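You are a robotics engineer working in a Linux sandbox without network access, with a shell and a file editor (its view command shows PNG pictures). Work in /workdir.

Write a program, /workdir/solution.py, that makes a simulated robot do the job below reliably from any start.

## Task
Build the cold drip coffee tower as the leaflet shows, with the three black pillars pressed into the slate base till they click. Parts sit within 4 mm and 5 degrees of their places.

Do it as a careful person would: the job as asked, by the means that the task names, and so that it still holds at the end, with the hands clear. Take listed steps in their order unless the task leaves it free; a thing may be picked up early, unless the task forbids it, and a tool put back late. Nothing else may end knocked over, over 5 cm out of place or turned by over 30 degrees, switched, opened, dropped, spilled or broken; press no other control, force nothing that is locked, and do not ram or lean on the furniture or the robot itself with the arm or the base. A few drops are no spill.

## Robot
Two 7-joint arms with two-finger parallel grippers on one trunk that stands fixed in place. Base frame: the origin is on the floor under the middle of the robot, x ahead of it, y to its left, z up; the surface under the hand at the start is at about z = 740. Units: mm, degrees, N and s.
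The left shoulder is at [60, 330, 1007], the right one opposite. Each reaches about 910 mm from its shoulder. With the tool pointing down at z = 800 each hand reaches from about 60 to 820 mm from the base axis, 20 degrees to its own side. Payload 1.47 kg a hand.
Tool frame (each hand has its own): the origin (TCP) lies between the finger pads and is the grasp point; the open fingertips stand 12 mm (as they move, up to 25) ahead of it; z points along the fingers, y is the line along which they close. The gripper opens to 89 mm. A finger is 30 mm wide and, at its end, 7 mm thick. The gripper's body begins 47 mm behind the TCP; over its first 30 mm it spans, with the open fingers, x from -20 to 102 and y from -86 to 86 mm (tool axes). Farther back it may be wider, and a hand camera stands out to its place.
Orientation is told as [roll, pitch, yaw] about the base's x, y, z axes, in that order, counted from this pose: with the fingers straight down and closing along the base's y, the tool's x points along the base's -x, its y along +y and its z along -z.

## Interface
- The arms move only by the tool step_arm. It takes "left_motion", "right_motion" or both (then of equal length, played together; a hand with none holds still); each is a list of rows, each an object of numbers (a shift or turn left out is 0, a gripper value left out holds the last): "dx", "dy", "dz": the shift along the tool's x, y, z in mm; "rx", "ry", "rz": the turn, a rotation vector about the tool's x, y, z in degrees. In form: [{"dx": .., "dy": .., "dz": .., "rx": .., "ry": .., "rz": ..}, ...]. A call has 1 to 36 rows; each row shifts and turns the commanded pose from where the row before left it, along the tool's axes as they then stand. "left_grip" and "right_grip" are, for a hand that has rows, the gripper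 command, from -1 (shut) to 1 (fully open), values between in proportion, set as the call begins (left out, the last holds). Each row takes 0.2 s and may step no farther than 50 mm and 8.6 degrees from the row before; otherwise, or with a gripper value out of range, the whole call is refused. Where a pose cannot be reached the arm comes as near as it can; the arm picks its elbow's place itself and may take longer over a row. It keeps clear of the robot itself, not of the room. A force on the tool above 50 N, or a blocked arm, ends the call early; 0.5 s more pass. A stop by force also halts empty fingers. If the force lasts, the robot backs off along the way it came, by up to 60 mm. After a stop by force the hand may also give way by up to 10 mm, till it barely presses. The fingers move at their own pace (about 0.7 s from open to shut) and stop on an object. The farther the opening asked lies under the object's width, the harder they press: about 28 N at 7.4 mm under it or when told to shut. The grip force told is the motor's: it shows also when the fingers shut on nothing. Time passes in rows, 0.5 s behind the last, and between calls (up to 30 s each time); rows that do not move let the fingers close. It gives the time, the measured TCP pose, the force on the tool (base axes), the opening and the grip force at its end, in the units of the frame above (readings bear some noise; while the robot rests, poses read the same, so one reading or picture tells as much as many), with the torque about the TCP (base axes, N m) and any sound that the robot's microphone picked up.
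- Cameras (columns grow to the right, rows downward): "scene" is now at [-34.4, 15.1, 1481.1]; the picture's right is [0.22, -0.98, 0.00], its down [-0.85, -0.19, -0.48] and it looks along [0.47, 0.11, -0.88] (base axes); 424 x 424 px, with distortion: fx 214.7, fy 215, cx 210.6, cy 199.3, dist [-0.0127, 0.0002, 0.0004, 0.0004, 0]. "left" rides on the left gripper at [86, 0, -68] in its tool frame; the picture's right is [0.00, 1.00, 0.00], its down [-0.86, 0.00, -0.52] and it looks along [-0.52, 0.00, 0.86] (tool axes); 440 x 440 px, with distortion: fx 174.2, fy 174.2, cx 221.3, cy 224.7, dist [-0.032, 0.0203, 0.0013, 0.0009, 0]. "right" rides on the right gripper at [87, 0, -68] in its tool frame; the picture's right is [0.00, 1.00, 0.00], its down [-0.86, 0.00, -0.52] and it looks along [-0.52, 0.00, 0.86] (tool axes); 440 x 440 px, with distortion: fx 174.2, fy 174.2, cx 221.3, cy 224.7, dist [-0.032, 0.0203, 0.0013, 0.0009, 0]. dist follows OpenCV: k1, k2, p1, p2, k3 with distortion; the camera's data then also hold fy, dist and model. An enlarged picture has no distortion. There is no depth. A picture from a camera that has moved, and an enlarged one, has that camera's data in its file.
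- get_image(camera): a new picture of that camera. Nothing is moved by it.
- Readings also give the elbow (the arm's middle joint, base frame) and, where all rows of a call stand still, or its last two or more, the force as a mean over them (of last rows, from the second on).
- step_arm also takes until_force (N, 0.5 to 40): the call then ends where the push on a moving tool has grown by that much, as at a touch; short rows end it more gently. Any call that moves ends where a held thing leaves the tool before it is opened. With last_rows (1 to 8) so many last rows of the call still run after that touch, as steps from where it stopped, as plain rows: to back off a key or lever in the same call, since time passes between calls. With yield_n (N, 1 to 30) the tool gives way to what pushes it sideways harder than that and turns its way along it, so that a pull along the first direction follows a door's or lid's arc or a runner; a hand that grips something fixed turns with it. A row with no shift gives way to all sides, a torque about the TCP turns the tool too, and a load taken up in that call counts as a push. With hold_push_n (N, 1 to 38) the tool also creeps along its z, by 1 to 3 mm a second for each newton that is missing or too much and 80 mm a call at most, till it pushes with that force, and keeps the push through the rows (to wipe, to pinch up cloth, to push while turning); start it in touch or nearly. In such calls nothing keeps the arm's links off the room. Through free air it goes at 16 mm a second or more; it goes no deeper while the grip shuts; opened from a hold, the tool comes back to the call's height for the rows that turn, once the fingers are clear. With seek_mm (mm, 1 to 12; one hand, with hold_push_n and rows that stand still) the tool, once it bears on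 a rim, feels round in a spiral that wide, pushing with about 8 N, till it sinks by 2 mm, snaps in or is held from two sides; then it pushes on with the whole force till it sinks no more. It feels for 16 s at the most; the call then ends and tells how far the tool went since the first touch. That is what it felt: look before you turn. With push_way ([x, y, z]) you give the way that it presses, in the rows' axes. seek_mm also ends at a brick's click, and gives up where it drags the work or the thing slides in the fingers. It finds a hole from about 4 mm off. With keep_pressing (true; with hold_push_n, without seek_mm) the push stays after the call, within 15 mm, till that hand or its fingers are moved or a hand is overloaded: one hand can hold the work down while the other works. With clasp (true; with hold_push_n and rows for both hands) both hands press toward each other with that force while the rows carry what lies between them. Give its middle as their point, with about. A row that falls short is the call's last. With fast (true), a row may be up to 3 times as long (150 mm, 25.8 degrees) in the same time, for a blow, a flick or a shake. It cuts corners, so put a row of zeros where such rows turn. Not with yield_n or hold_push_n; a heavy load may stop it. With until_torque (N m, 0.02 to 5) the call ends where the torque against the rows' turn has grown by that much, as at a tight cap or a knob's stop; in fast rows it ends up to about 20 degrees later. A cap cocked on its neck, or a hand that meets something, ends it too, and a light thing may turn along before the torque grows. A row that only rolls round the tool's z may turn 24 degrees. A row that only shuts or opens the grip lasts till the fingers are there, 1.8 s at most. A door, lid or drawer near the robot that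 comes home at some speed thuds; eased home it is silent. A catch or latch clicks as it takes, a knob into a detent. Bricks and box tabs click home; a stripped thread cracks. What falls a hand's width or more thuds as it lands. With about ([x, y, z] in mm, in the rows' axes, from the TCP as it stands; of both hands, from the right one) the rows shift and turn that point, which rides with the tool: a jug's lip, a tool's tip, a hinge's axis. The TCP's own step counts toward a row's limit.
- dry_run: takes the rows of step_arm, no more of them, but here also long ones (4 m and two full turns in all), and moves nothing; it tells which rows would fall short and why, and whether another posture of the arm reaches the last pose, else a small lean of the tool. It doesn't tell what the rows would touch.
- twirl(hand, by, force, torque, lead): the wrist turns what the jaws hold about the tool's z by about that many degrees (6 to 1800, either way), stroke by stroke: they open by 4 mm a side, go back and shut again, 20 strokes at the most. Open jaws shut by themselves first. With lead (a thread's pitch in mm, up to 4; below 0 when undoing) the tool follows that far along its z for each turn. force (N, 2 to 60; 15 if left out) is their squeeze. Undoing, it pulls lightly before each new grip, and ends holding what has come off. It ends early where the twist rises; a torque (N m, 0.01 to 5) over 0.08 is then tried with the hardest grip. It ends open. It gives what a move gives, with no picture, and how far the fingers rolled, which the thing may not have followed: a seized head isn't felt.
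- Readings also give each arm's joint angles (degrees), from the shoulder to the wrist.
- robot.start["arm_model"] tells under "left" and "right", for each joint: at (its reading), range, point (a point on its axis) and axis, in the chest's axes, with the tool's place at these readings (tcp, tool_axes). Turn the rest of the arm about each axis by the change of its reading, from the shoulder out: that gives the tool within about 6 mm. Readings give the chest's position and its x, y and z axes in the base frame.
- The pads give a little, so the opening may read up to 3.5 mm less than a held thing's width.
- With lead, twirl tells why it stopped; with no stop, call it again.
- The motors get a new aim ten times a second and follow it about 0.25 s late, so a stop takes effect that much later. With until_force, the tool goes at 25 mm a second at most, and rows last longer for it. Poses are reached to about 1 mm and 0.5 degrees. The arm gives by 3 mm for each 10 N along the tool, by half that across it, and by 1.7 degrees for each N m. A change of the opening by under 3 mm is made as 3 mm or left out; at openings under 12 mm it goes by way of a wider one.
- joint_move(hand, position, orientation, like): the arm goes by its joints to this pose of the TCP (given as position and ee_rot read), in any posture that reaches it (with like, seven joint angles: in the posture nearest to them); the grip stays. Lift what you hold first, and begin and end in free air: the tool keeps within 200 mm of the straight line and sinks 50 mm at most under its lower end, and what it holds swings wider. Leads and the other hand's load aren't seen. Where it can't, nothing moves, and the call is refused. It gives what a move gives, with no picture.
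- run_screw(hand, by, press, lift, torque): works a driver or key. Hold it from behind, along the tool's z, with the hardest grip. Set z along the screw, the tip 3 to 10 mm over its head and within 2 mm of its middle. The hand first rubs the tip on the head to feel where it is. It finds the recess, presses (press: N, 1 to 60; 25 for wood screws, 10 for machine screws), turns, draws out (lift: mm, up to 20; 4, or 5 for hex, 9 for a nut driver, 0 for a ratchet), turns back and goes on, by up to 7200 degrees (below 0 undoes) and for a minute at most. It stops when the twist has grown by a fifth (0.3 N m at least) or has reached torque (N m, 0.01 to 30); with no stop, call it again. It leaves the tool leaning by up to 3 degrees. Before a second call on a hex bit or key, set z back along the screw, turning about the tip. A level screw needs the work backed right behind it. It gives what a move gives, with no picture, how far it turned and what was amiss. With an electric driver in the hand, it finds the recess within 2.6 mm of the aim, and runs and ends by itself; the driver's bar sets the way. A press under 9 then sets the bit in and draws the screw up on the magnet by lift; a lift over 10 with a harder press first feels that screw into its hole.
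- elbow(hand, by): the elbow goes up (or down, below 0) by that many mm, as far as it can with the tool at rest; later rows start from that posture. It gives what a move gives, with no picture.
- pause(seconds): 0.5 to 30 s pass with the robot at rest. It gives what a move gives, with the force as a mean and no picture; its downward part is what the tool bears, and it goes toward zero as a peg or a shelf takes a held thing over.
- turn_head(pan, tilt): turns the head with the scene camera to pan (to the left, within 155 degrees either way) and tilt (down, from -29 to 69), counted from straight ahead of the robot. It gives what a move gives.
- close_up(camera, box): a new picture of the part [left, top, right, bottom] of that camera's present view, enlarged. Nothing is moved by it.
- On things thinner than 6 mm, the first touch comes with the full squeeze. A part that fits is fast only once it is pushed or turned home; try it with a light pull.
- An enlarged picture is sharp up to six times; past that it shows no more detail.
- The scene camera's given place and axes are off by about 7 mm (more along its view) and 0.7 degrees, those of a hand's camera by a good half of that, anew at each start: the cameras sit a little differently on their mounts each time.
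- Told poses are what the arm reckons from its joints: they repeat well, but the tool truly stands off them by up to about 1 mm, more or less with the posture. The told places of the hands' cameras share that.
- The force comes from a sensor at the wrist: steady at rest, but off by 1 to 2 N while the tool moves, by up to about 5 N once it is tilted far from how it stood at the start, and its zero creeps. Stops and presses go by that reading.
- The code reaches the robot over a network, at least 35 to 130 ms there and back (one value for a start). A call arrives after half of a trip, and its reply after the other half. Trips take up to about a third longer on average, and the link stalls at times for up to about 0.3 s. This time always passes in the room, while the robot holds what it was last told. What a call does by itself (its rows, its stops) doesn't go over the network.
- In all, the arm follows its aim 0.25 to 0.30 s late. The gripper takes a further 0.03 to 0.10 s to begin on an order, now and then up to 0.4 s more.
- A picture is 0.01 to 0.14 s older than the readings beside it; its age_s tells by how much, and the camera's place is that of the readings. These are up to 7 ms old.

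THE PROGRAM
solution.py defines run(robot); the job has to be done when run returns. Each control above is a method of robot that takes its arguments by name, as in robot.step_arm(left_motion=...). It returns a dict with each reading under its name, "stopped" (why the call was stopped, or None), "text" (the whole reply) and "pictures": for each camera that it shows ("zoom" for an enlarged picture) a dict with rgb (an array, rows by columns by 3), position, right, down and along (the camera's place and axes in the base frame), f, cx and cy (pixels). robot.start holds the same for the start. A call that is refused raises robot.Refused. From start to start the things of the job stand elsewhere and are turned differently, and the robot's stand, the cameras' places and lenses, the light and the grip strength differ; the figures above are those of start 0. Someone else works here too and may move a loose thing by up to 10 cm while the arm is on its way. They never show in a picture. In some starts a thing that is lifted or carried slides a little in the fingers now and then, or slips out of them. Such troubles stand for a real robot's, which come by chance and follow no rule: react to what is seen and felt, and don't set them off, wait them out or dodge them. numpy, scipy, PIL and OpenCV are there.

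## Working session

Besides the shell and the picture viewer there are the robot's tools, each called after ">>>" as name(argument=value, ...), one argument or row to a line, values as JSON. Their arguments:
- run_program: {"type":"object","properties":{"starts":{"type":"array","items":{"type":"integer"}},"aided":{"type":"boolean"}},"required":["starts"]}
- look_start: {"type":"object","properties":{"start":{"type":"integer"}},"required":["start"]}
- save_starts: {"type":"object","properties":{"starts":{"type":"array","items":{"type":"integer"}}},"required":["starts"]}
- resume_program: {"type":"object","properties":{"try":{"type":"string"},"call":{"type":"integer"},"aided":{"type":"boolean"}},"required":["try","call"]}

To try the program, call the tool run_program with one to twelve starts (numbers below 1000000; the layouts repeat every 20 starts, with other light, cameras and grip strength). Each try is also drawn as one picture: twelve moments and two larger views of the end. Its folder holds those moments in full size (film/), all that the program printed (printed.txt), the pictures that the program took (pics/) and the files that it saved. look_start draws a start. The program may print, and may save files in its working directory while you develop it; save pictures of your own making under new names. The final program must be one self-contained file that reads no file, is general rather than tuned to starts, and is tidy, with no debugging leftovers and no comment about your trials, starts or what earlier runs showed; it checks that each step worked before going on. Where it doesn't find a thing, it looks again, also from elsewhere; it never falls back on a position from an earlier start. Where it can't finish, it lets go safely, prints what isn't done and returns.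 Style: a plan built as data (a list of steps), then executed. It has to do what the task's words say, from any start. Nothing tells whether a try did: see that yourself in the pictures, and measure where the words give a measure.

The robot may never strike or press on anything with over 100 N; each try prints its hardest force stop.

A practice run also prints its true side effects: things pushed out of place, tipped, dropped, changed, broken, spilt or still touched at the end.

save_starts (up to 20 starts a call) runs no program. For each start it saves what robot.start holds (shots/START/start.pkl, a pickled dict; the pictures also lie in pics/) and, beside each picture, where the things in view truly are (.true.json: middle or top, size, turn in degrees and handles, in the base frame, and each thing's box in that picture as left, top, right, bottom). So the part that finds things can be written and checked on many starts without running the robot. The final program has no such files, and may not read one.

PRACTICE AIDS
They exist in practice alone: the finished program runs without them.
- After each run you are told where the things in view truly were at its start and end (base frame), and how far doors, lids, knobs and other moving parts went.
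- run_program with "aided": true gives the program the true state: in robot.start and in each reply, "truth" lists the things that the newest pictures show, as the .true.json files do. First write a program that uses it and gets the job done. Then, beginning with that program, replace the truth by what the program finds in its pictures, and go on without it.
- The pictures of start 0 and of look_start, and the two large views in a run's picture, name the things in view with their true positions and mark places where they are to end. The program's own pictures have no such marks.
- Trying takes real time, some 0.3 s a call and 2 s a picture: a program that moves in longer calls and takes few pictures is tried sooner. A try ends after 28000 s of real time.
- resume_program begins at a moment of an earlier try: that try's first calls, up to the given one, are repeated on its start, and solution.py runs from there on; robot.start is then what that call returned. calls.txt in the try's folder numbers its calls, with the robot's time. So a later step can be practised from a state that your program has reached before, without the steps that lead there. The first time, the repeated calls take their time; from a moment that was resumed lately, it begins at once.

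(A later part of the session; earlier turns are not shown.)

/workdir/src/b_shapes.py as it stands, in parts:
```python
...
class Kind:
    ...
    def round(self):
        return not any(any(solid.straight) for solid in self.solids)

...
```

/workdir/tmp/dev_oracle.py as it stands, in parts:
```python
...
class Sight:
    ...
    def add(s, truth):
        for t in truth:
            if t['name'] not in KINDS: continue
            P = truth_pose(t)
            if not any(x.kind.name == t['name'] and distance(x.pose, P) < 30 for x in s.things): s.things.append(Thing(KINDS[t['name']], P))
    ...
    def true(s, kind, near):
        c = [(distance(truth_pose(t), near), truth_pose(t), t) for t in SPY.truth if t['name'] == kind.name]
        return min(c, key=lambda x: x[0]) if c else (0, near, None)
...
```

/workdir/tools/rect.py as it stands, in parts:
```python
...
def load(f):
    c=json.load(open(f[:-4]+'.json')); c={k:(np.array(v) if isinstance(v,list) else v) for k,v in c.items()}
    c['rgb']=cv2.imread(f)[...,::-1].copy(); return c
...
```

```bash
cd /workdir && cat tools/shots.py tools/mont.py tools/mock.py tools/devlib.py && python3 - <<'E'
import pickle
d=pickle.load(open('runs/012_start109/data.pkl','rb'))
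for i,s in enumerate(d['shots']):
    print(i,s['tag'],s['side'],s['pic']['rgb'].shape,round(s['pic']['f']),[s['world'][w][0] for w in s['which']],s['load'])
print({k:(v if k!='rgb' else v.shape) for k,v in d['shots'][0]['pic'].items()})
print({k:(v if k!='rgb' else v.shape) for k,v in d['shots'][2]['pic'].items()})
print(d['shots'][2]['truth'][:3])
print({k:(v if k!='rgb' else v.shape) for k,v in d['start']['pictures']['scene'].items()})
E
```

```text
"""python3 tools/shots.py RUN COLS SIZE idx... : montage of kept shots"""
import sys,pickle,cv2,numpy as np
d=pickle.load(open(f'/workdir/runs/{sys.argv[1]}/data.pkl','rb'))['shots']; cols,S=int(sys.argv[2]),int(sys.argv[3])
idx=[i for a in sys.argv[4:] for i in (range(*map(int,a.split(':'))) if ':' in a else [int(a)])]
ims=[]
for i in idx:
    if i>=len(d): continue
    im=cv2.resize(d[i]['pic']['rgb'],(S,S),interpolation=cv2.INTER_AREA); cv2.putText(im,f"{i} {d[i]['tag']} f{d[i]['pic']['f']:.0f}",(2,12),0,0.45,(0,255,0),1); ims.append(im)
while len(ims)%cols: ims.append(ims[0]*0)
cv2.imwrite('/workdir/tmp/m.png',np.vstack([np.hstack(ims[i:i+cols]) for i in range(0,len(ims),cols)])[...,::-1])
import sys
from PIL import Image, ImageDraw
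def mont(fs,out,cols=3,scale=1.0):
    ims=[Image.open(f).convert('RGB') for f in fs]
    w=int(max(i.size[0] for i in ims)*scale);h=int(max(i.size[1] for i in ims)*scale)
    rows=(len(ims)+cols-1)//cols
    M=Image.new('RGB',(w*cols,h*rows))
    for k,(i,f) in enumerate(zip(ims,fs)):
        i=i.resize((int(i.size[0]*scale),int(i.size[1]*scale)),Image.LANCZOS)
        ImageDraw.Draw(i).text((2,2),f[-28:],fill=(255,255,0))
        M.paste(i,(w*(k%cols),h*(k//cols)))
    M.save(out)
if __name__=='__main__':
    mont(sys.argv[4:],sys.argv[1],int(sys.argv[2]),float(sys.argv[3]))
"""Offline check of the planner: ideal robot, truth as sight."""
import sys,glob,pickle,json,os,time
os.environ['OMP_NUM_THREADS']='1'
for f in sorted(glob.glob('/workdir/src/*.py')): exec(open(f).read())
src=open('/workdir/tmp/dev_log.py').read()
exec(src[src.index('KINDS ='):src.index('class Spy')]); exec(src[src.index('def truth_pose'):src.index('SHOTS = []')])
log=lambda *a:None
class Mock:
    def __init__(s,n):
        s.start=pickle.load(open(f'/workdir/shots/{n}/start.pkl','rb'))
        s.truth=[t for f in sorted(glob.glob(f'/workdir/shots/{n}/pics/*.true.json')) for t in json.load(open(f))['things']]
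        if not any('rack' in t['name'] for t in s.truth):
            c=[t for t in s.truth if 'peg' in t['name']][0]['centre']; s.truth.append(dict(name='bamboo rack board',centre=[c[0],c[1]+530,751],size=[250,320,22],yaw=-90,tilt=0))
class Cam:
    def __init__(s,robot,arm): s.mount=inverse(arm.pose)@camera_pose(robot.start['pictures'][arm.side])
    def close(s,p): return None
    def wide(s): return None
class Sight:
    def __init__(s,robot,arms):
        s.cameras={a:Cam(robot,a) for a in arms}; s.things=[Thing(TABLE_TOP,shift(z=TABLE))]
        for t in robot.truth:
            if t['name'] in KINDS:
                P=truth_pose(t)
                if not any(x.kind.name==t['name'] and distance(x.pose,P)<30 for x in s.things): s.things.append(Thing(KINDS[t['name']],P))
        one=lambda k:[t for t in s.things if t.kind is k][0]
        s.boards=dict(left=one(RACK_BOARD),right=one(PEG_BOARD)); s.base=one(BASE)
        c=(s.boards['left'].point(0)+s.boards['right'].point(0))/2
        s.things.append(Thing(LEAFLET,shift(c[0]+175,c[1],TABLE)))
    def __getattr__(s,n): return lambda *a,**k: True
ST={}
def move(s,*poses,pace=30.,**o):
    rows=s.rows(poses,pace); ST['t']+=len(rows)*.2+.8
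    way=np.array([blend(a,b,k) for a,b in zip([s.aim,*poses],poses) for k in (.5,1)])
    q,p,strain=s.postures(way)
    ST['stretch']=max(ST['stretch'],length(p[:,5]-s.shoulder).max()); ST['j6']=min(ST['j6'],q[:,5].min()); ST['j7']=max(ST['j7'],abs(q[:,6]).max()); ST['j5']=max(ST['j5'],abs(q[:,4]).max())
    if np.isinf(strain).any(): ST['bad'].append((ST['step'],s.side,way[np.isinf(strain)][0][:3,3].round().tolist(),q[np.isinf(strain)][0].round().tolist()))
    s.aim=s.pose=poses[-1]; s.joints=q[-1]
    return dict(stopped=None,text='snap')
Arm.move=move
def grip(s,o): s.opening=o or ST['w']; ST['t']+=1.2
Arm.grip=grip
Arm.swing_to=lambda s,p:(setattr(s,'aim',p),setattr(s,'pose',p))
Arm.feel=lambda s:np.zeros((2,3))
Builder.lower=lambda s,arm,step,seated:(arm.move(seated,pace=1.2),True)[1]
Builder.press=lambda s,*a:None
_take=Builder.take
def take(s,arm,thing,grasp):
    ST['w']=thing.kind.width
    room=clearance(apply((thing.pose@grasp)[None],hand_skin(round(thing.kind.width+thing.kind.room))),[t for t in s.obstacles(thing) if t.kind is not TABLE_TOP and (t.kind.name[:6]!='bamboo' or thing.kind.height>40)])[0]
    ST['out'].append(f"{thing.kind.name.split()[-1][:4]}:{arm.side[0]}{180-tilt(grasp):.0f}/{room:.0f}"); _take(s,arm,thing,grasp)
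Builder.take=take
for n in map(int,sys.argv[1:]):
    ST.update(t=0,stretch=0,j6=180,j7=0,j5=0,bad=[],out=[],step='look'); t0=time.time()
    b=Builder(Mock(n))
    try:
        b.look_round()
        for step in PLAN: ST['step']=step.name; b.carry_out(step)
        for a in b.arms: b.park(a)
    except Failure as e: print('   FAIL',e)
    print(n,' '.join(ST['out']),*[f"{k}={ST[k]:.0f}" for k in ('t','stretch','j5','j6','j7')],f'cpu{time.time()-t0:.0f}',ST['bad'][:2],flush=True)
import numpy as np, time
from scipy.spatial.transform import Rotation as Rot
R0=np.diag([-1.,1.,-1.])
def rpy(r,p,y): return Rot.from_euler('xyz',[r,p,y],degrees=True).as_matrix()@R0
def down(yaw,tilt=0):
    return Rot.from_euler('z',yaw,degrees=True).as_matrix()@Rot.from_euler('y',tilt,degrees=True).as_matrix()@R0
class Dev:
    def __init__(s,robot):
        s.robot=robot; s.last=dict(robot.start)
    def up(s,r):
        s.last.update(r); return r
    def pose(s,h):
        return np.array(s.last[h+'_position']), rpy(*s.last[h+'_ee_rot'])
    def rows(s,h,p,R=None,step=35,turn=7,n=1):
        p0,Ra=s.pose(h); R=Ra if R is None else R; p=np.array(p,float)
        w=Rot.from_matrix(Ra.T@R).as_rotvec()
        n=max(n,int(np.ceil(np.linalg.norm(p-p0)/step)),int(np.ceil(np.degrees(np.linalg.norm(w))/turn)))
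        out=[]
        for i in range(n):
            Ri=Ra@Rot.from_rotvec(w*i/n).as_matrix()
            d=Ri.T@(p-p0)/n; a=np.degrees(w)/n
            out.append(dict(dx=d[0],dy=d[1],dz=d[2],rx=a[0],ry=a[1],rz=a[2]))
        return [{k:float(v) for k,v in r.items()} for r in out]
    def show(s,h,tag,r):
        print(h,tag,'->',r[h+'_position'],r[h+'_ee_rot'],'F',r[h+'_ft_force'],'op',r[h+'_opening'],r[h+'_gripper_force'],r['stopped'],'J',r[h+'_joint angles'],[l for l in r['text'].split('\n') if not l.startswith(('left_','right_','clock','chest','head','left j','right j'))])
    def go(s,h,p,R=None,grip=None,step=35,turn=7,n=1,rest=2,**kw):
        rows=s.rows(h,p,R,step,turn,n)+[{}]*rest
        if grip is not None: kw[h+'_grip']=float(np.clip(grip/44.5-1,-1,1))
        for i in range(0,len(rows),36):
            r=s.up(s.robot.step_arm(**{h+'_motion':rows[i:i+36]},**kw))
        s.show(h,f'go {np.round(p,1)}',r)
        return r
    def grip(s,h,mm):
        r=s.up(s.robot.step_arm(**{h+'_motion':[{}],h+'_grip':float(np.clip(mm/44.5-1,-1,1))}))
        s.show(h,f'grip {mm}',r)
        return r
    def zoom(s,cam,P,half):
        if not hasattr(s,'cams'): s.cams={}
        if cam=='scene': c=s.robot.start['pictures']['scene']
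        else:
            p,R=s.pose(cam); c=dict(s.robot.start['pictures'][cam])
            c['position']=p+R@[86,0,-68]; c['right']=R@[0,1,0]; c['down']=R@[-.857,0,-.515]; c['along']=R@[-.515,0,.857]
        d=np.array(P)-c['position']; z=d@c['along']
        u=c['cx']+c['f']*(d@c['right'])/z; v=c['cy']+c['f']*(d@c['down'])/z
        W=c['rgb'].shape[0]; h=min(c['f']*half/z,W/2)
        u=np.clip(u,h,W-h); v=np.clip(v,h,W-h)
        return s.robot.close_up(camera=cam,box=[float(u-h),float(v-h),float(u+h),float(v+h)])
    def truth(s,name,src=None):
        return [t for t in (src or s.robot.start)['truth'] if t['name']==name]
0 boards left (440, 440, 3) 174 [] None
1 boards right (440, 440, 3) 174 [] None
2 parts right (440, 440, 3) 358 [] None
3 parts right (440, 440, 3) 317 [] None
4 calib right (440, 440, 3) 506 ['slate base'] None
5 calib right (440, 440, 3) 621 ['slate base'] None
6 calib right (440, 440, 3) 390 ['slate base'] None
7 calib right (440, 440, 3) 477 ['slate base'] None
8 parts left (440, 440, 3) 374 [] None
9 parts left (440, 440, 3) 322 [] None
10 calib left (440, 440, 3) 450 ['slate base'] None
11 calib left (440, 440, 3) 611 ['slate base'] None
12 calib left (440, 440, 3) 390 ['slate base'] None
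13 calib left (440, 440, 3) 520 ['slate base'] None
14 spot right (440, 440, 3) 749 ['glass beaker'] None
15 measure right (440, 440, 3) 284 ['slate base'] 7
16 load right (440, 440, 3) 553 ['glass beaker'] 7
17 measure right (440, 440, 3) 700 ['glass beaker'] None
18 spot left (440, 440, 3) 867 ['black pillar'] None
19 measure left (440, 440, 3) 499 ['slate base'] 14
20 load left (440, 440, 3) 447 ['black pillar'] 14
21 measure left (440, 440, 3) 867 ['black pillar'] None
22 spot left (440, 440, 3) 866 ['black pillar'] None
23 measure left (440, 440, 3) 503 ['slate base'] 13
24 load left (440, 440, 3) 455 ['black pillar'] 13
25 measure left (440, 440, 3) 867 ['black pillar'] None
26 spot left (440, 440, 3) 867 ['black pillar'] None
27 measure left (440, 440, 3) 302 ['slate base'] 12
28 load left (440, 440, 3) 454 ['black pillar'] 12
29 measure left (440, 440, 3) 867 ['black pillar'] None
30 measure left (440, 440, 3) 581 ['black pillar', 'black pillar', 'black pillar'] None
31 spot left (440, 440, 3) 433 ['walnut deck'] None
32 measure left (440, 440, 3) 341 ['black pillar', 'black pillar', 'black pillar'] 6
33 load left (440, 440, 3) 287 ['walnut deck'] 6
34 measure left (440, 440, 3) 396 ['walnut deck'] None
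35 spot right (440, 440, 3) 868 ['grounds cup'] None
36 measure right (440, 440, 3) 342 ['walnut deck'] 8
37 load right (440, 440, 3) 634 ['grounds cup'] 8
38 measure right (440, 440, 3) 810 ['grounds cup'] None
39 spot right (440, 440, 3) 866 ['drip screen'] None
40 measure right (440, 440, 3) 858 ['grounds cup'] 9
41 load right (440, 440, 3) 867 ['drip screen'] 9
42 measure right (440, 440, 3) 868 ['drip screen'] None
43 spot right (440, 440, 3) 867 ['brass pillar'] None
44 measure right (440, 440, 3) 856 ['black pillar'] 4
45 load right (440, 440, 3) 562 ['brass pillar'] 4
46 measure right (440, 440, 3) 867 ['brass pillar'] None
47 spot right (440, 440, 3) 867 ['brass pillar'] None
48 measure right (440, 440, 3) 855 ['black pillar'] 3
49 load right (440, 440, 3) 563 ['brass pillar'] 3
50 measure right (440, 440, 3) 867 ['brass pillar'] None
51 spot right (440, 440, 3) 867 ['brass pillar'] None
52 measure right (440, 440, 3) 855 ['black pillar'] 2
53 load right (440, 440, 3) 563 ['brass pillar'] 2
54 measure right (440, 440, 3) 867 ['brass pillar'] None
55 measure left (440, 440, 3) 585 ['brass pillar', 'brass pillar', 'brass pillar'] None
56 spot left (440, 440, 3) 435 ['walnut deck'] None
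57 measure left (440, 440, 3) 344 ['brass pillar', 'brass pillar', 'brass pillar'] 5
58 load left (440, 440, 3) 289 ['walnut deck'] 5
59 measure left (440, 440, 3) 377 ['walnut deck'] None
60 spot right (440, 440, 3) 742 ['water tank'] None
61 measure right (440, 440, 3) 325 ['walnut deck'] 10
62 load right (440, 440, 3) 547 ['water tank'] 10
63 measure right (440, 440, 3) 699 ['water tank'] None
64 spot right (440, 440, 3) 867 ['tank lid'] None
65 measure right (440, 440, 3) 802 ['water tank'] 11
66 load right (440, 440, 3) 791 ['tank lid'] 11
67 measure right (440, 440, 3) 868 ['tank lid'] None
{'position': array([ 509.7,  331. , 1207.9]), 'right': array([ 0.0031, -1.    , -0.0011]), 'down': array([-0.9941, -0.0032,  0.1083]), 'along': array([-1.083e-01,  8.000e-04, -9.941e-01]), 'f': 174.2, 'cx': 221.3, 'cy': 224.7, 'fy': 174.2, 'dist': array([-0.032 ,  0.0203,  0.0013,  0.0009,  0.    ]), 'model': 'radial', 'age_s': 0.026, 'rgb': (440, 440, 3)}
{'position': array([ 540.7, -202. , 1210.2]), 'right': array([ 0.2577, -0.9662, -0.0013]), 'down': array([-0.9286, -0.248 ,  0.2759]), 'along': array([-0.2669, -0.0699, -0.9612]), 'f': 358.1, 'cx': 207.8, 'cy': 339.6, 'age_s': 0.047, 'rgb': (440, 440, 3)}
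[{'name': 'slate base', 'centre': [433.0, 57.0, 755.0], 'size': [170.0, 145.0, 30.0], 'yaw': 37.0, 'tilt': 0, 'foot_top_z': [740.0, 770.0]}, {'name': 'brass pillar', 'centre': [417.0, -109.0, 797.0], 'size': [18.0, 18.0, 99.0], 'yaw': -91.0, 'tilt': 0, 'foot_top_z': [748.0, 847.0]}, {'name': 'brass pillar', 'centre': [527.0, -112.0, 797.0], 'size': [18.0, 18.0, 99.0], 'yaw': -91.0, 'tilt': 0, 'foot_top_z': [748.0, 847.0]}]
{'position': array([ -24.1,    6.7, 1490. ]), 'right': array([ 0.0862, -0.9963,  0.    ]), 'down': array([-0.8059, -0.0697, -0.588 ]), 'along': array([ 0.5858,  0.0507, -0.8089]), 'f': 232.9, 'cx': 210.6, 'cy': 199.3, 'fy': 233.2, 'dist': array([-0.0127,  0.0002,  0.0004,  0.0004,  0.    ]), 'model': 'radial', 'age_s': 0.032, 'rgb': (424, 424, 3)}
```

```bash
cd /workdir && python3 tools/shots.py runs/012_start109 4 440 0:16
```

```text
Traceback (most recent call last):
  File "/workdir/tools/shots.py", line 3, in <module>
    d=pickle.load(open(f'/workdir/runs/{sys.argv[1]}/data.pkl','rb'))['shots']; cols,S=int(sys.argv[2]),int(sys.argv[3])
                  ~~~~^^^^^^^^^^^^^^^^^^^^^^^^^^^^^^^^^^^^^^^^^^^^^^
FileNotFoundError: [Errno 2] No such file or directory: '/workdir/runs/runs/012_start109/data.pkl'
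```

View /workdir/tmp/m.png

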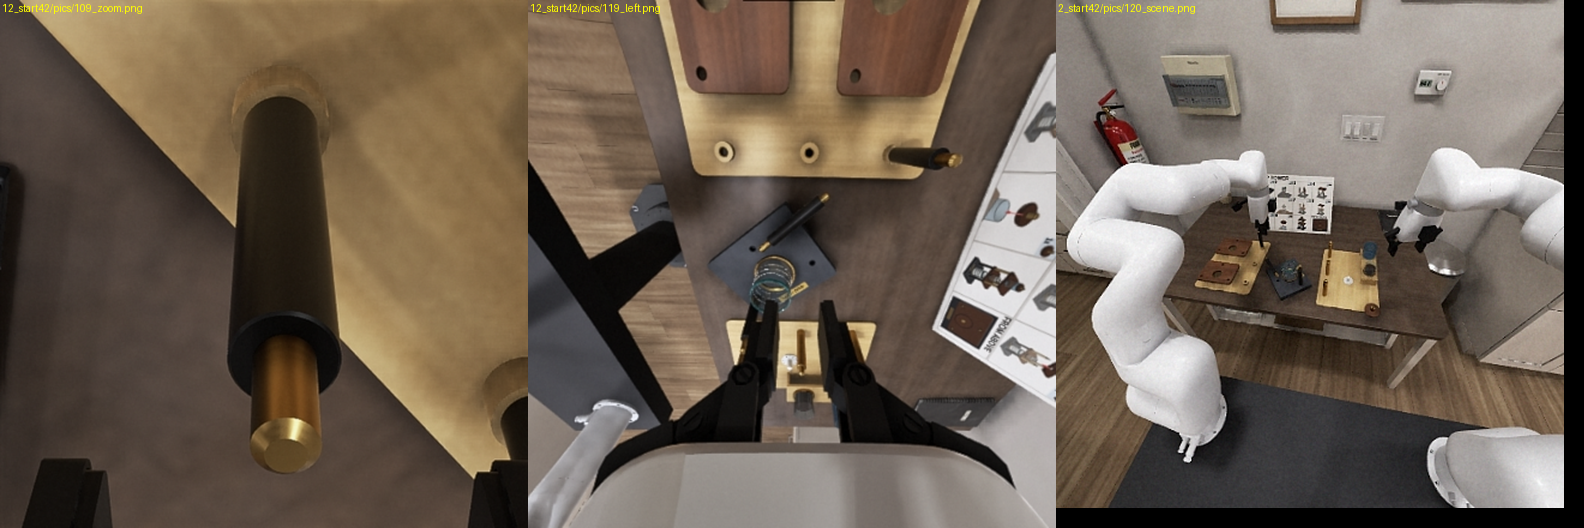

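```bash
cd /workdir && python3 tools/shots.py 012_start109 4 400 0:16 && cp tmp/m.png tmp/m1.png && python3 tools/shots.py 012_start109 6 300 16:46 && cp tmp/m.png tmp/m2.png && python3 tools/shots.py 012_start109 6 300 46:68
```

```text
(no output)
```

View /workdir/tmp/m1.png

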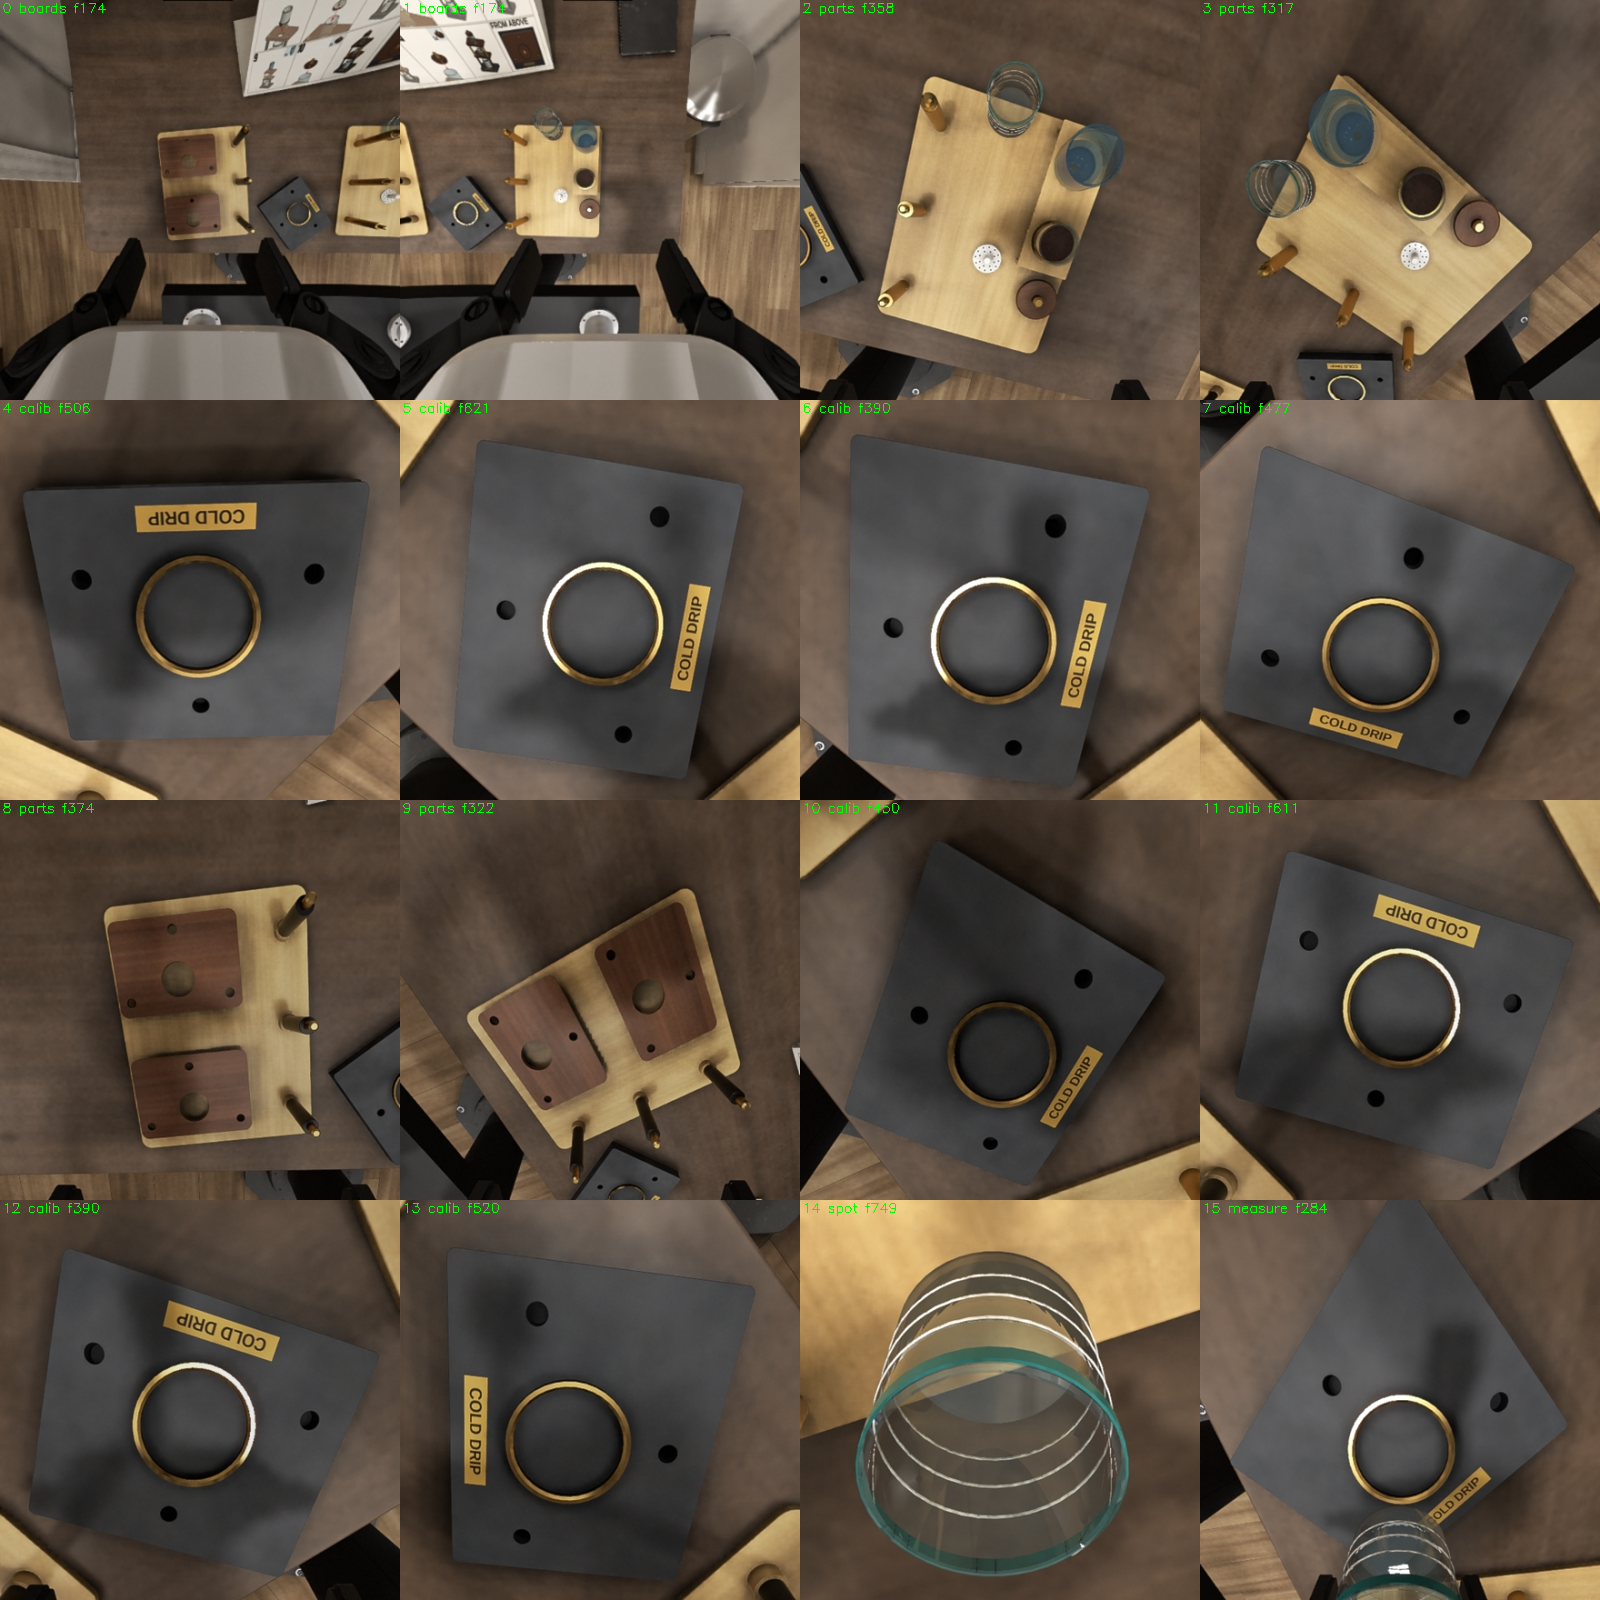

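View /workdir/tmp/m2.png

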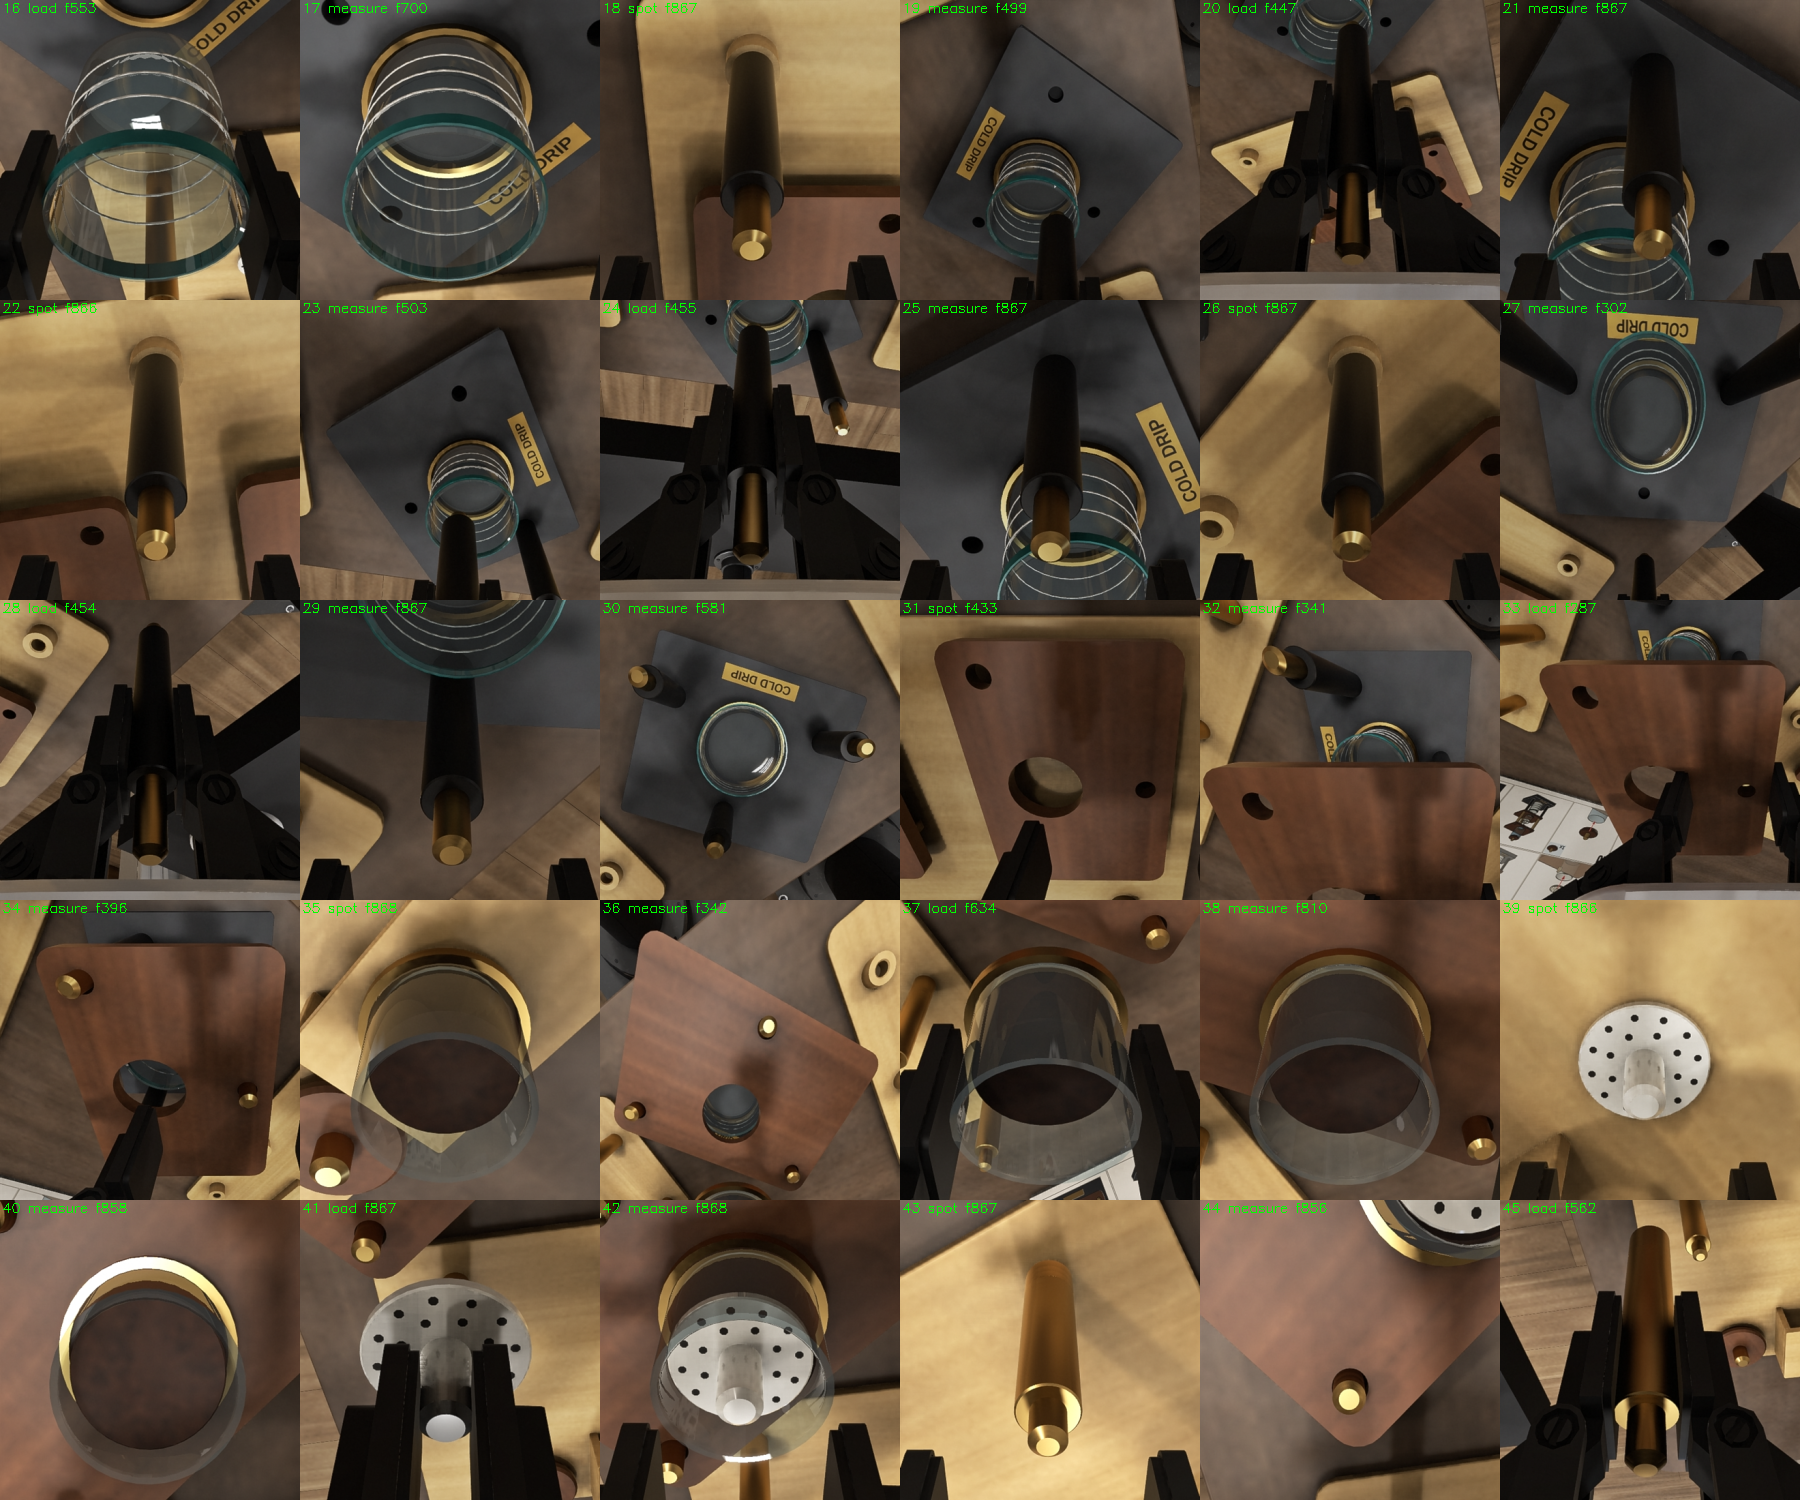

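View /workdir/tmp/m.png

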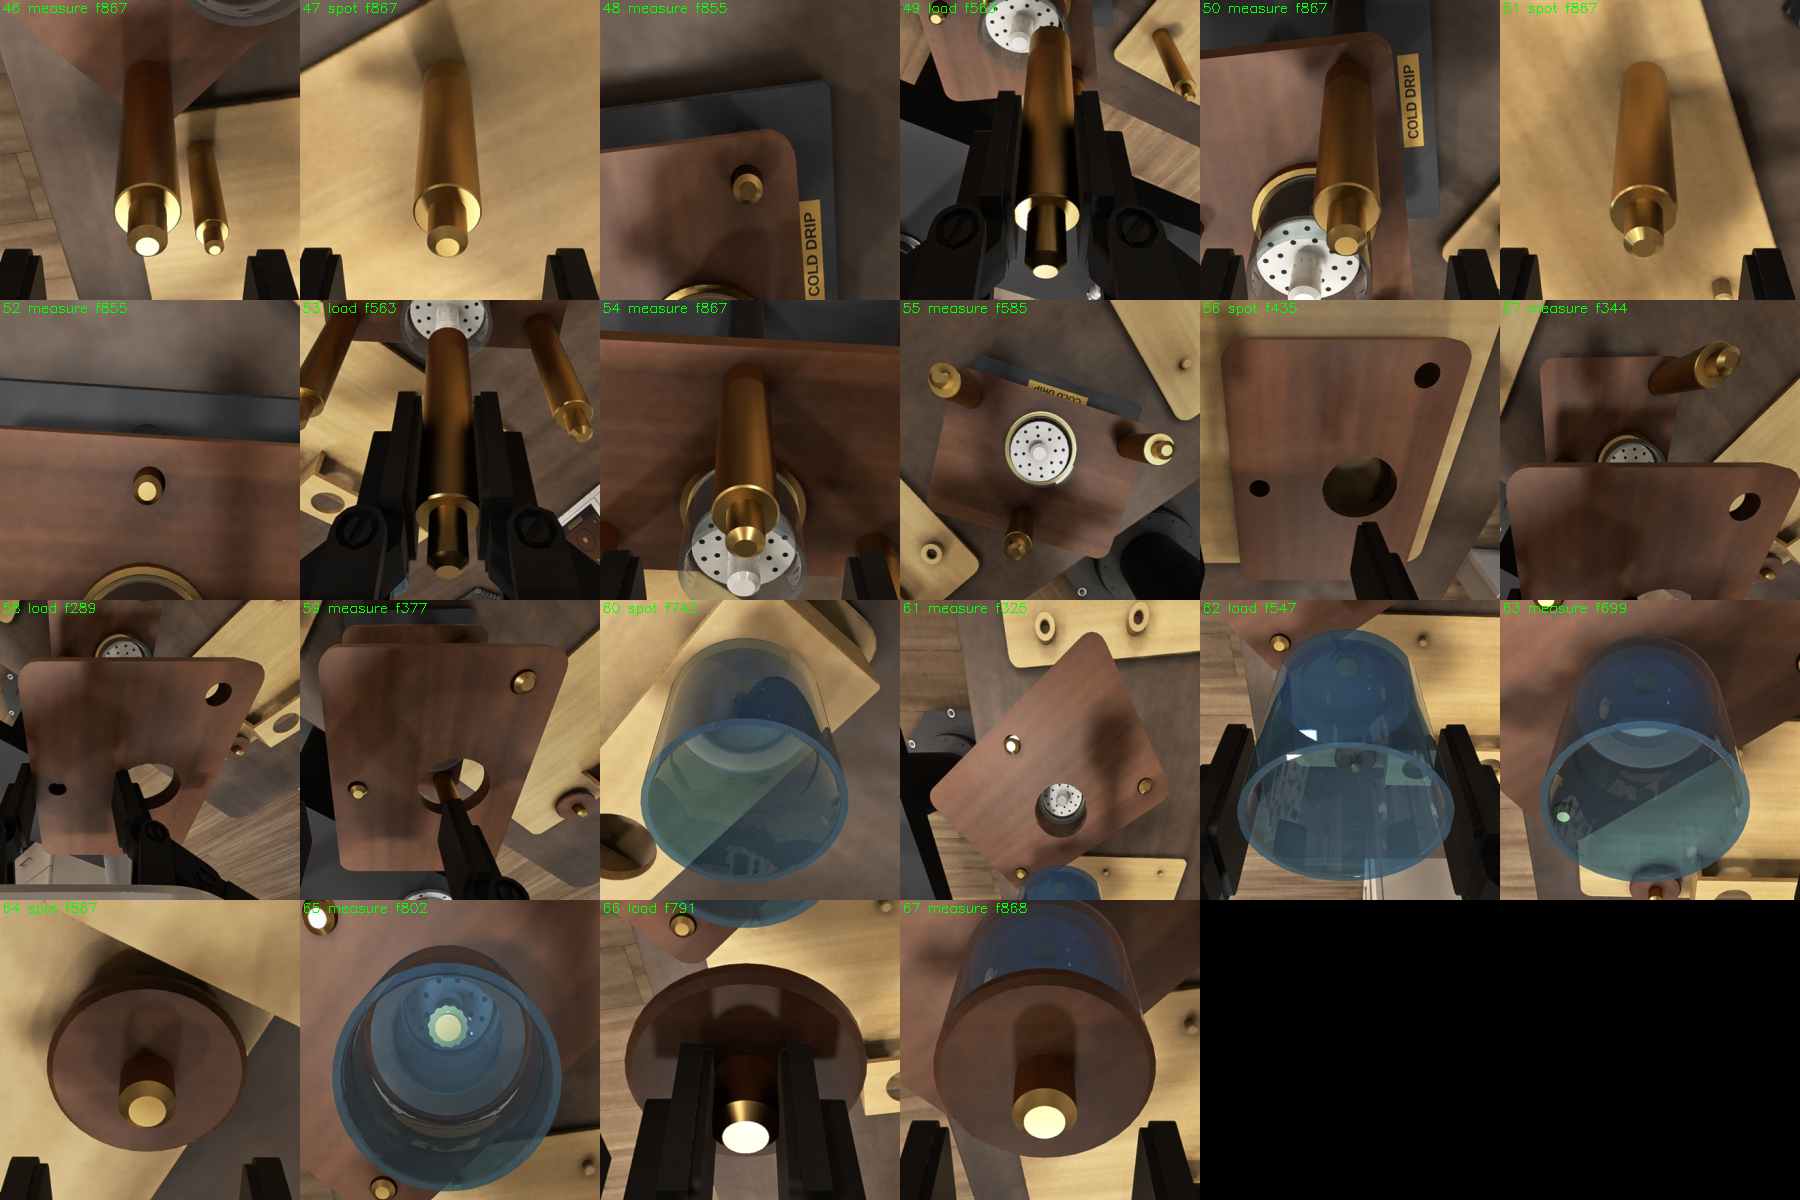

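```bash
cd /workdir && grep -l seek runs/*/calls.txt runs/*/log.txt runs/*/printed.txt 2>/dev/null; grep -h -i "seek" runs/00*/calls.txt | cut -c1-300 | head; ls runs/005_start0; head -c 600 runs/005_start0/calls.txt; python3 - <<'E'
import json,glob,collections
c=collections.defaultdict(collections.Counter)
for n in range(20):
    seen=set()
    for f in glob.glob(f'shots/{n}/pics/*.true.json'):
        for t in json.load(open(f))['things']:
            k=(t['name'],tuple(t['centre']))
            if k in seen: continue
            seen.add(k); c[t['name']][(tuple(t['foot_top_z']),t['tilt'])]+=1
for k,v in c.items(): print(k,dict(v))
E
```

```text
calls.txt
film
film.png
pics
printed.txt
solution.py
1 4.0 s step_arm
2 8.0 s step_arm
3 9.6 s step_arm
4 9.7 s close_up
5 10.7 s step_arm
6 10.7 s close_up
7 11.7 s step_arm
8 11.8 s close_up
9 13.0 s step_arm
10 13.1 s close_up
11 14.1 s step_arm
12 14.1 s close_up
13 14.9 s step_arm
14 15.0 s close_up
15 15.8 s step_arm
16 18.0 s step_arm
17 20.4 s step_arm
18 20.4 s close_up
19 20.5 s close_up
20 21.7 s step_arm
21 22.6 s step_arm
22 24.2 s pause
23 25.2 s step_arm
24 26.8 s pause
25 27.6 s step_arm
26 29.1 s pause
27 30.9 s step_arm
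28 33.3 s step_arm
29 34.3 s step_arm
30 36.7 s step_arm
31 36.8 s close_up
32 38.6 s step_arm
33 41.8 s stepslate base {((740.0, 770.0), 0): 20}
brass pillar {((748.0, 847.0), 0): 60}
walnut deck {((760.0, 770.0), 0): 40}
glass beaker {((748.0, 816.0), 0): 20}
grounds cup {((764.0, 831.0), 0): 20}
drip screen {((748.0, 774.0), 0): 19, ((737.0, 782.0), 22): 1}
water tank {((748.0, 844.0), 0): 2, ((752.0, 848.0), 0): 18}
tank lid {((748.0, 779.0), 0): 19, ((737.0, 786.0), 15): 1}
black pillar {((750.0, 880.0), 0): 60}
bamboo peg board {((740.0, 786.0), 0): 20}
bamboo rack board {((740.0, 762.0), 0): 19}
```

```bash
cd /workdir && python3 - <<'E'
import json,glob,collections,numpy as np
for n in range(20):
    T={}
    for f in glob.glob(f'shots/{n}/pics/*.true.json'):
        for t in json.load(open(f))['things']: T[(t['name'],tuple(t['centre']))]=t
    T=list(T.values())
    def g(s): return [t for t in T if s in t['name']]
    P=g('peg board')[0]; c=np.array(P['centre'][:2])
    R=g('rack'); 
    print(n,'peg',P['centre'][:2],P['yaw'],'rack',[( (np.array(r['centre'][:2])-c).tolist(),r['yaw']) for r in R],'base',(np.array(g('slate')[0]['centre'][:2])-c).tolist(),g('slate')[0]['yaw'],*[(k,[((np.array(t['centre'][:2])-c).astype(int).tolist()) for t in g(k)]) for k in ('beaker','screen','lid','tank')][:3],'tank',[(np.array(t['centre'][:2])-c).astype(int).tolist() for t in g('water')],'decks',[t['yaw'] for t in g('deck')])
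E
```

```text
0 peg [521.0, -105.0] -90.0 rack [([0.0, 530.0], -90.0)] base [-27.0, 298.0] 179.0 ('beaker', [[136, 36]]) ('screen', [[-26, -10]]) ('lid', [[-121, 31]]) tank [[-121, -106]] decks [-90.0, -90.0]
1 peg [571.0, -105.0] -90.0 rack [([0.0, 530.0], -90.0)] base [17.0, 269.0] 115.0 ('beaker', [[77, 33]]) ('screen', [[-167, -10]]) ('lid', [[-131, -103]]) tank [[108, -84]] decks [-90.0, -90.0]
2 peg [621.0, -55.0] -90.0 rack [] base [-54.0, 261.0] 38.0 ('beaker', [[90, -8]]) ('screen', [[-23, 1]]) ('lid', [[-155, -94]]) tank [[108, -84]] decks [-90.0, -90.0]
3 peg [601.0, -202.0] -90.0 rack [([-19.0, 523.0], -85.0)] base [-1.0, 252.0] 74.0 ('beaker', [[115, 33]]) ('screen', [[9, -3]]) ('lid', [[-142, -11]]) tank [[109, -83]] decks [-85.0, -85.0]
4 peg [521.0, -205.0] -90.0 rack [([0.0, 530.0], -90.0)] base [-62.0, 261.0] -4.0 ('beaker', [[67, 10]]) ('screen', [[-33, 34]]) ('lid', [[-159, -61]]) tank [[108, -84]] decks [-90.0, -90.0]
5 peg [521.0, -105.0] -90.0 rack [([0.0, 530.0], -90.0)] base [-11.0, 277.0] 30.0 ('beaker', [[82, -8]]) ('screen', [[-124, -98]]) ('lid', [[-6, 3]]) tank [[108, -84]] decks [-90.0, -90.0]
6 peg [621.0, -155.0] -90.0 rack [([1.0, 534.0], -88.0)] base [-26.0, 282.0] -172.0 ('beaker', [[100, 15]]) ('screen', [[-154, -105]]) ('lid', [[-169, 7]]) tank [[108, -84]] decks [-88.0, -88.0]
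7 peg [521.0, -105.0] -90.0 rack [([9.0, 525.0], -92.0)] base [35.0, 264.0] 143.0 ('beaker', [[-80, -103]]) ('screen', [[60, -16]]) ('lid', [[-92, -8]]) tank [[108, -84]] decks [-92.0, -92.0]
8 peg [544.0, -157.0] -90.0 rack [([-27.0, 528.0], -89.0)] base [-79.0, 268.0] -29.0 ('beaker', [[74, 23]]) ('screen', [[-34, 6]]) ('lid', [[-157, -13]]) tank [[107, -85]] decks [-89.0, -89.0]
9 peg [525.0, -207.0] -91.0 rack [([-5.0, 529.0], -85.0)] base [-92.0, 264.0] 37.0 ('beaker', [[148, 9]]) ('screen', [[-37, -10]]) ('lid', [[-75, -94]]) tank [[106, -87]] decks [-85.0, -85.0]
10 peg [622.0, -151.0] -88.0 rack [([1.0, 523.0], -87.0)] base [-44.0, 262.0] 24.0 ('beaker', [[92, 5]]) ('screen', [[-133, 29]]) ('lid', [[-138, -58]]) tank [[110, -81]] decks [-87.0, -87.0]
11 peg [521.0, -155.0] -90.0 rack [([0.0, 530.0], -90.0)] base [4.0, 261.0] 9.0 ('beaker', [[100, 15]]) ('screen', [[22, 36]]) ('lid', [[-147, -89]]) tank [[108, -84]] decks [-90.0, -90.0]
12 peg [521.0, -155.0] -90.0 rack [([9.0, 539.0], -90.0)] base [-19.0, 261.0] 62.0 ('beaker', [[100, 15]]) ('screen', [[-7, 26]]) ('lid', [[-139, 9]]) tank [[108, -84]] decks [-90.0, -90.0]
13 peg [571.0, -55.0] -90.0 rack [([4.0, 527.0], -86.0)] base [-57.0, 270.0] -99.0 ('beaker', [[100, 15]]) ('screen', [[-14, 23]]) ('lid', [[-135, 32]]) tank [[108, -84]] decks [-86.0, -86.0]
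14 peg [521.0, -205.0] -90.0 rack [([-1.0, 524.0], -86.0)] base [-86.0, 260.0] 122.0 ('beaker', [[149, 19]]) ('screen', [[22, -12]]) ('lid', [[-143, -104]]) tank [[108, -84]] decks [-86.0, -86.0]
15 peg [571.0, -105.0] -90.0 rack [([0.0, 530.0], -90.0)] base [38.0, 245.0] 170.0 ('beaker', [[127, 5]]) ('screen', [[0, -6]]) ('lid', [[-77, -104]]) tank [[108, -84]] decks [-90.0, -90.0]
16 peg [571.0, -205.0] -90.0 rack [([-3.0, 530.0], -88.0)] base [8.0, 286.0] 82.0 ('beaker', [[100, 15]]) ('screen', [[26, -13]]) ('lid', [[-111, -90]]) tank [[-154, 12]] decks [-88.0, -88.0]
17 peg [533.0, -202.0] -87.0 rack [([-18.0, 524.0], -87.0)] base [-98.0, 255.0] 85.0 ('beaker', [[123, 1]]) ('screen', [[-26, -7]]) ('lid', [[-144, -16]]) tank [[112, -79]] decks [-87.0, -87.0]
18 peg [521.0, -105.0] -90.0 rack [([0.0, 530.0], -90.0)] base [35.0, 303.0] 7.0 ('beaker', [[37, -6]]) ('screen', [[-139, -4]]) ('lid', [[-101, -107]]) tank [[108, -84]] decks [-90.0, -90.0]
19 peg [571.0, -205.0] -90.0 rack [([0.0, 530.0], -90.0)] base [-9.0, 263.0] -87.0 ('beaker', [[156, 24]]) ('screen', [[13, 0]]) ('lid', [[-141, -44]]) tank [[108, -84]] decks [-90.0, -90.0]
```

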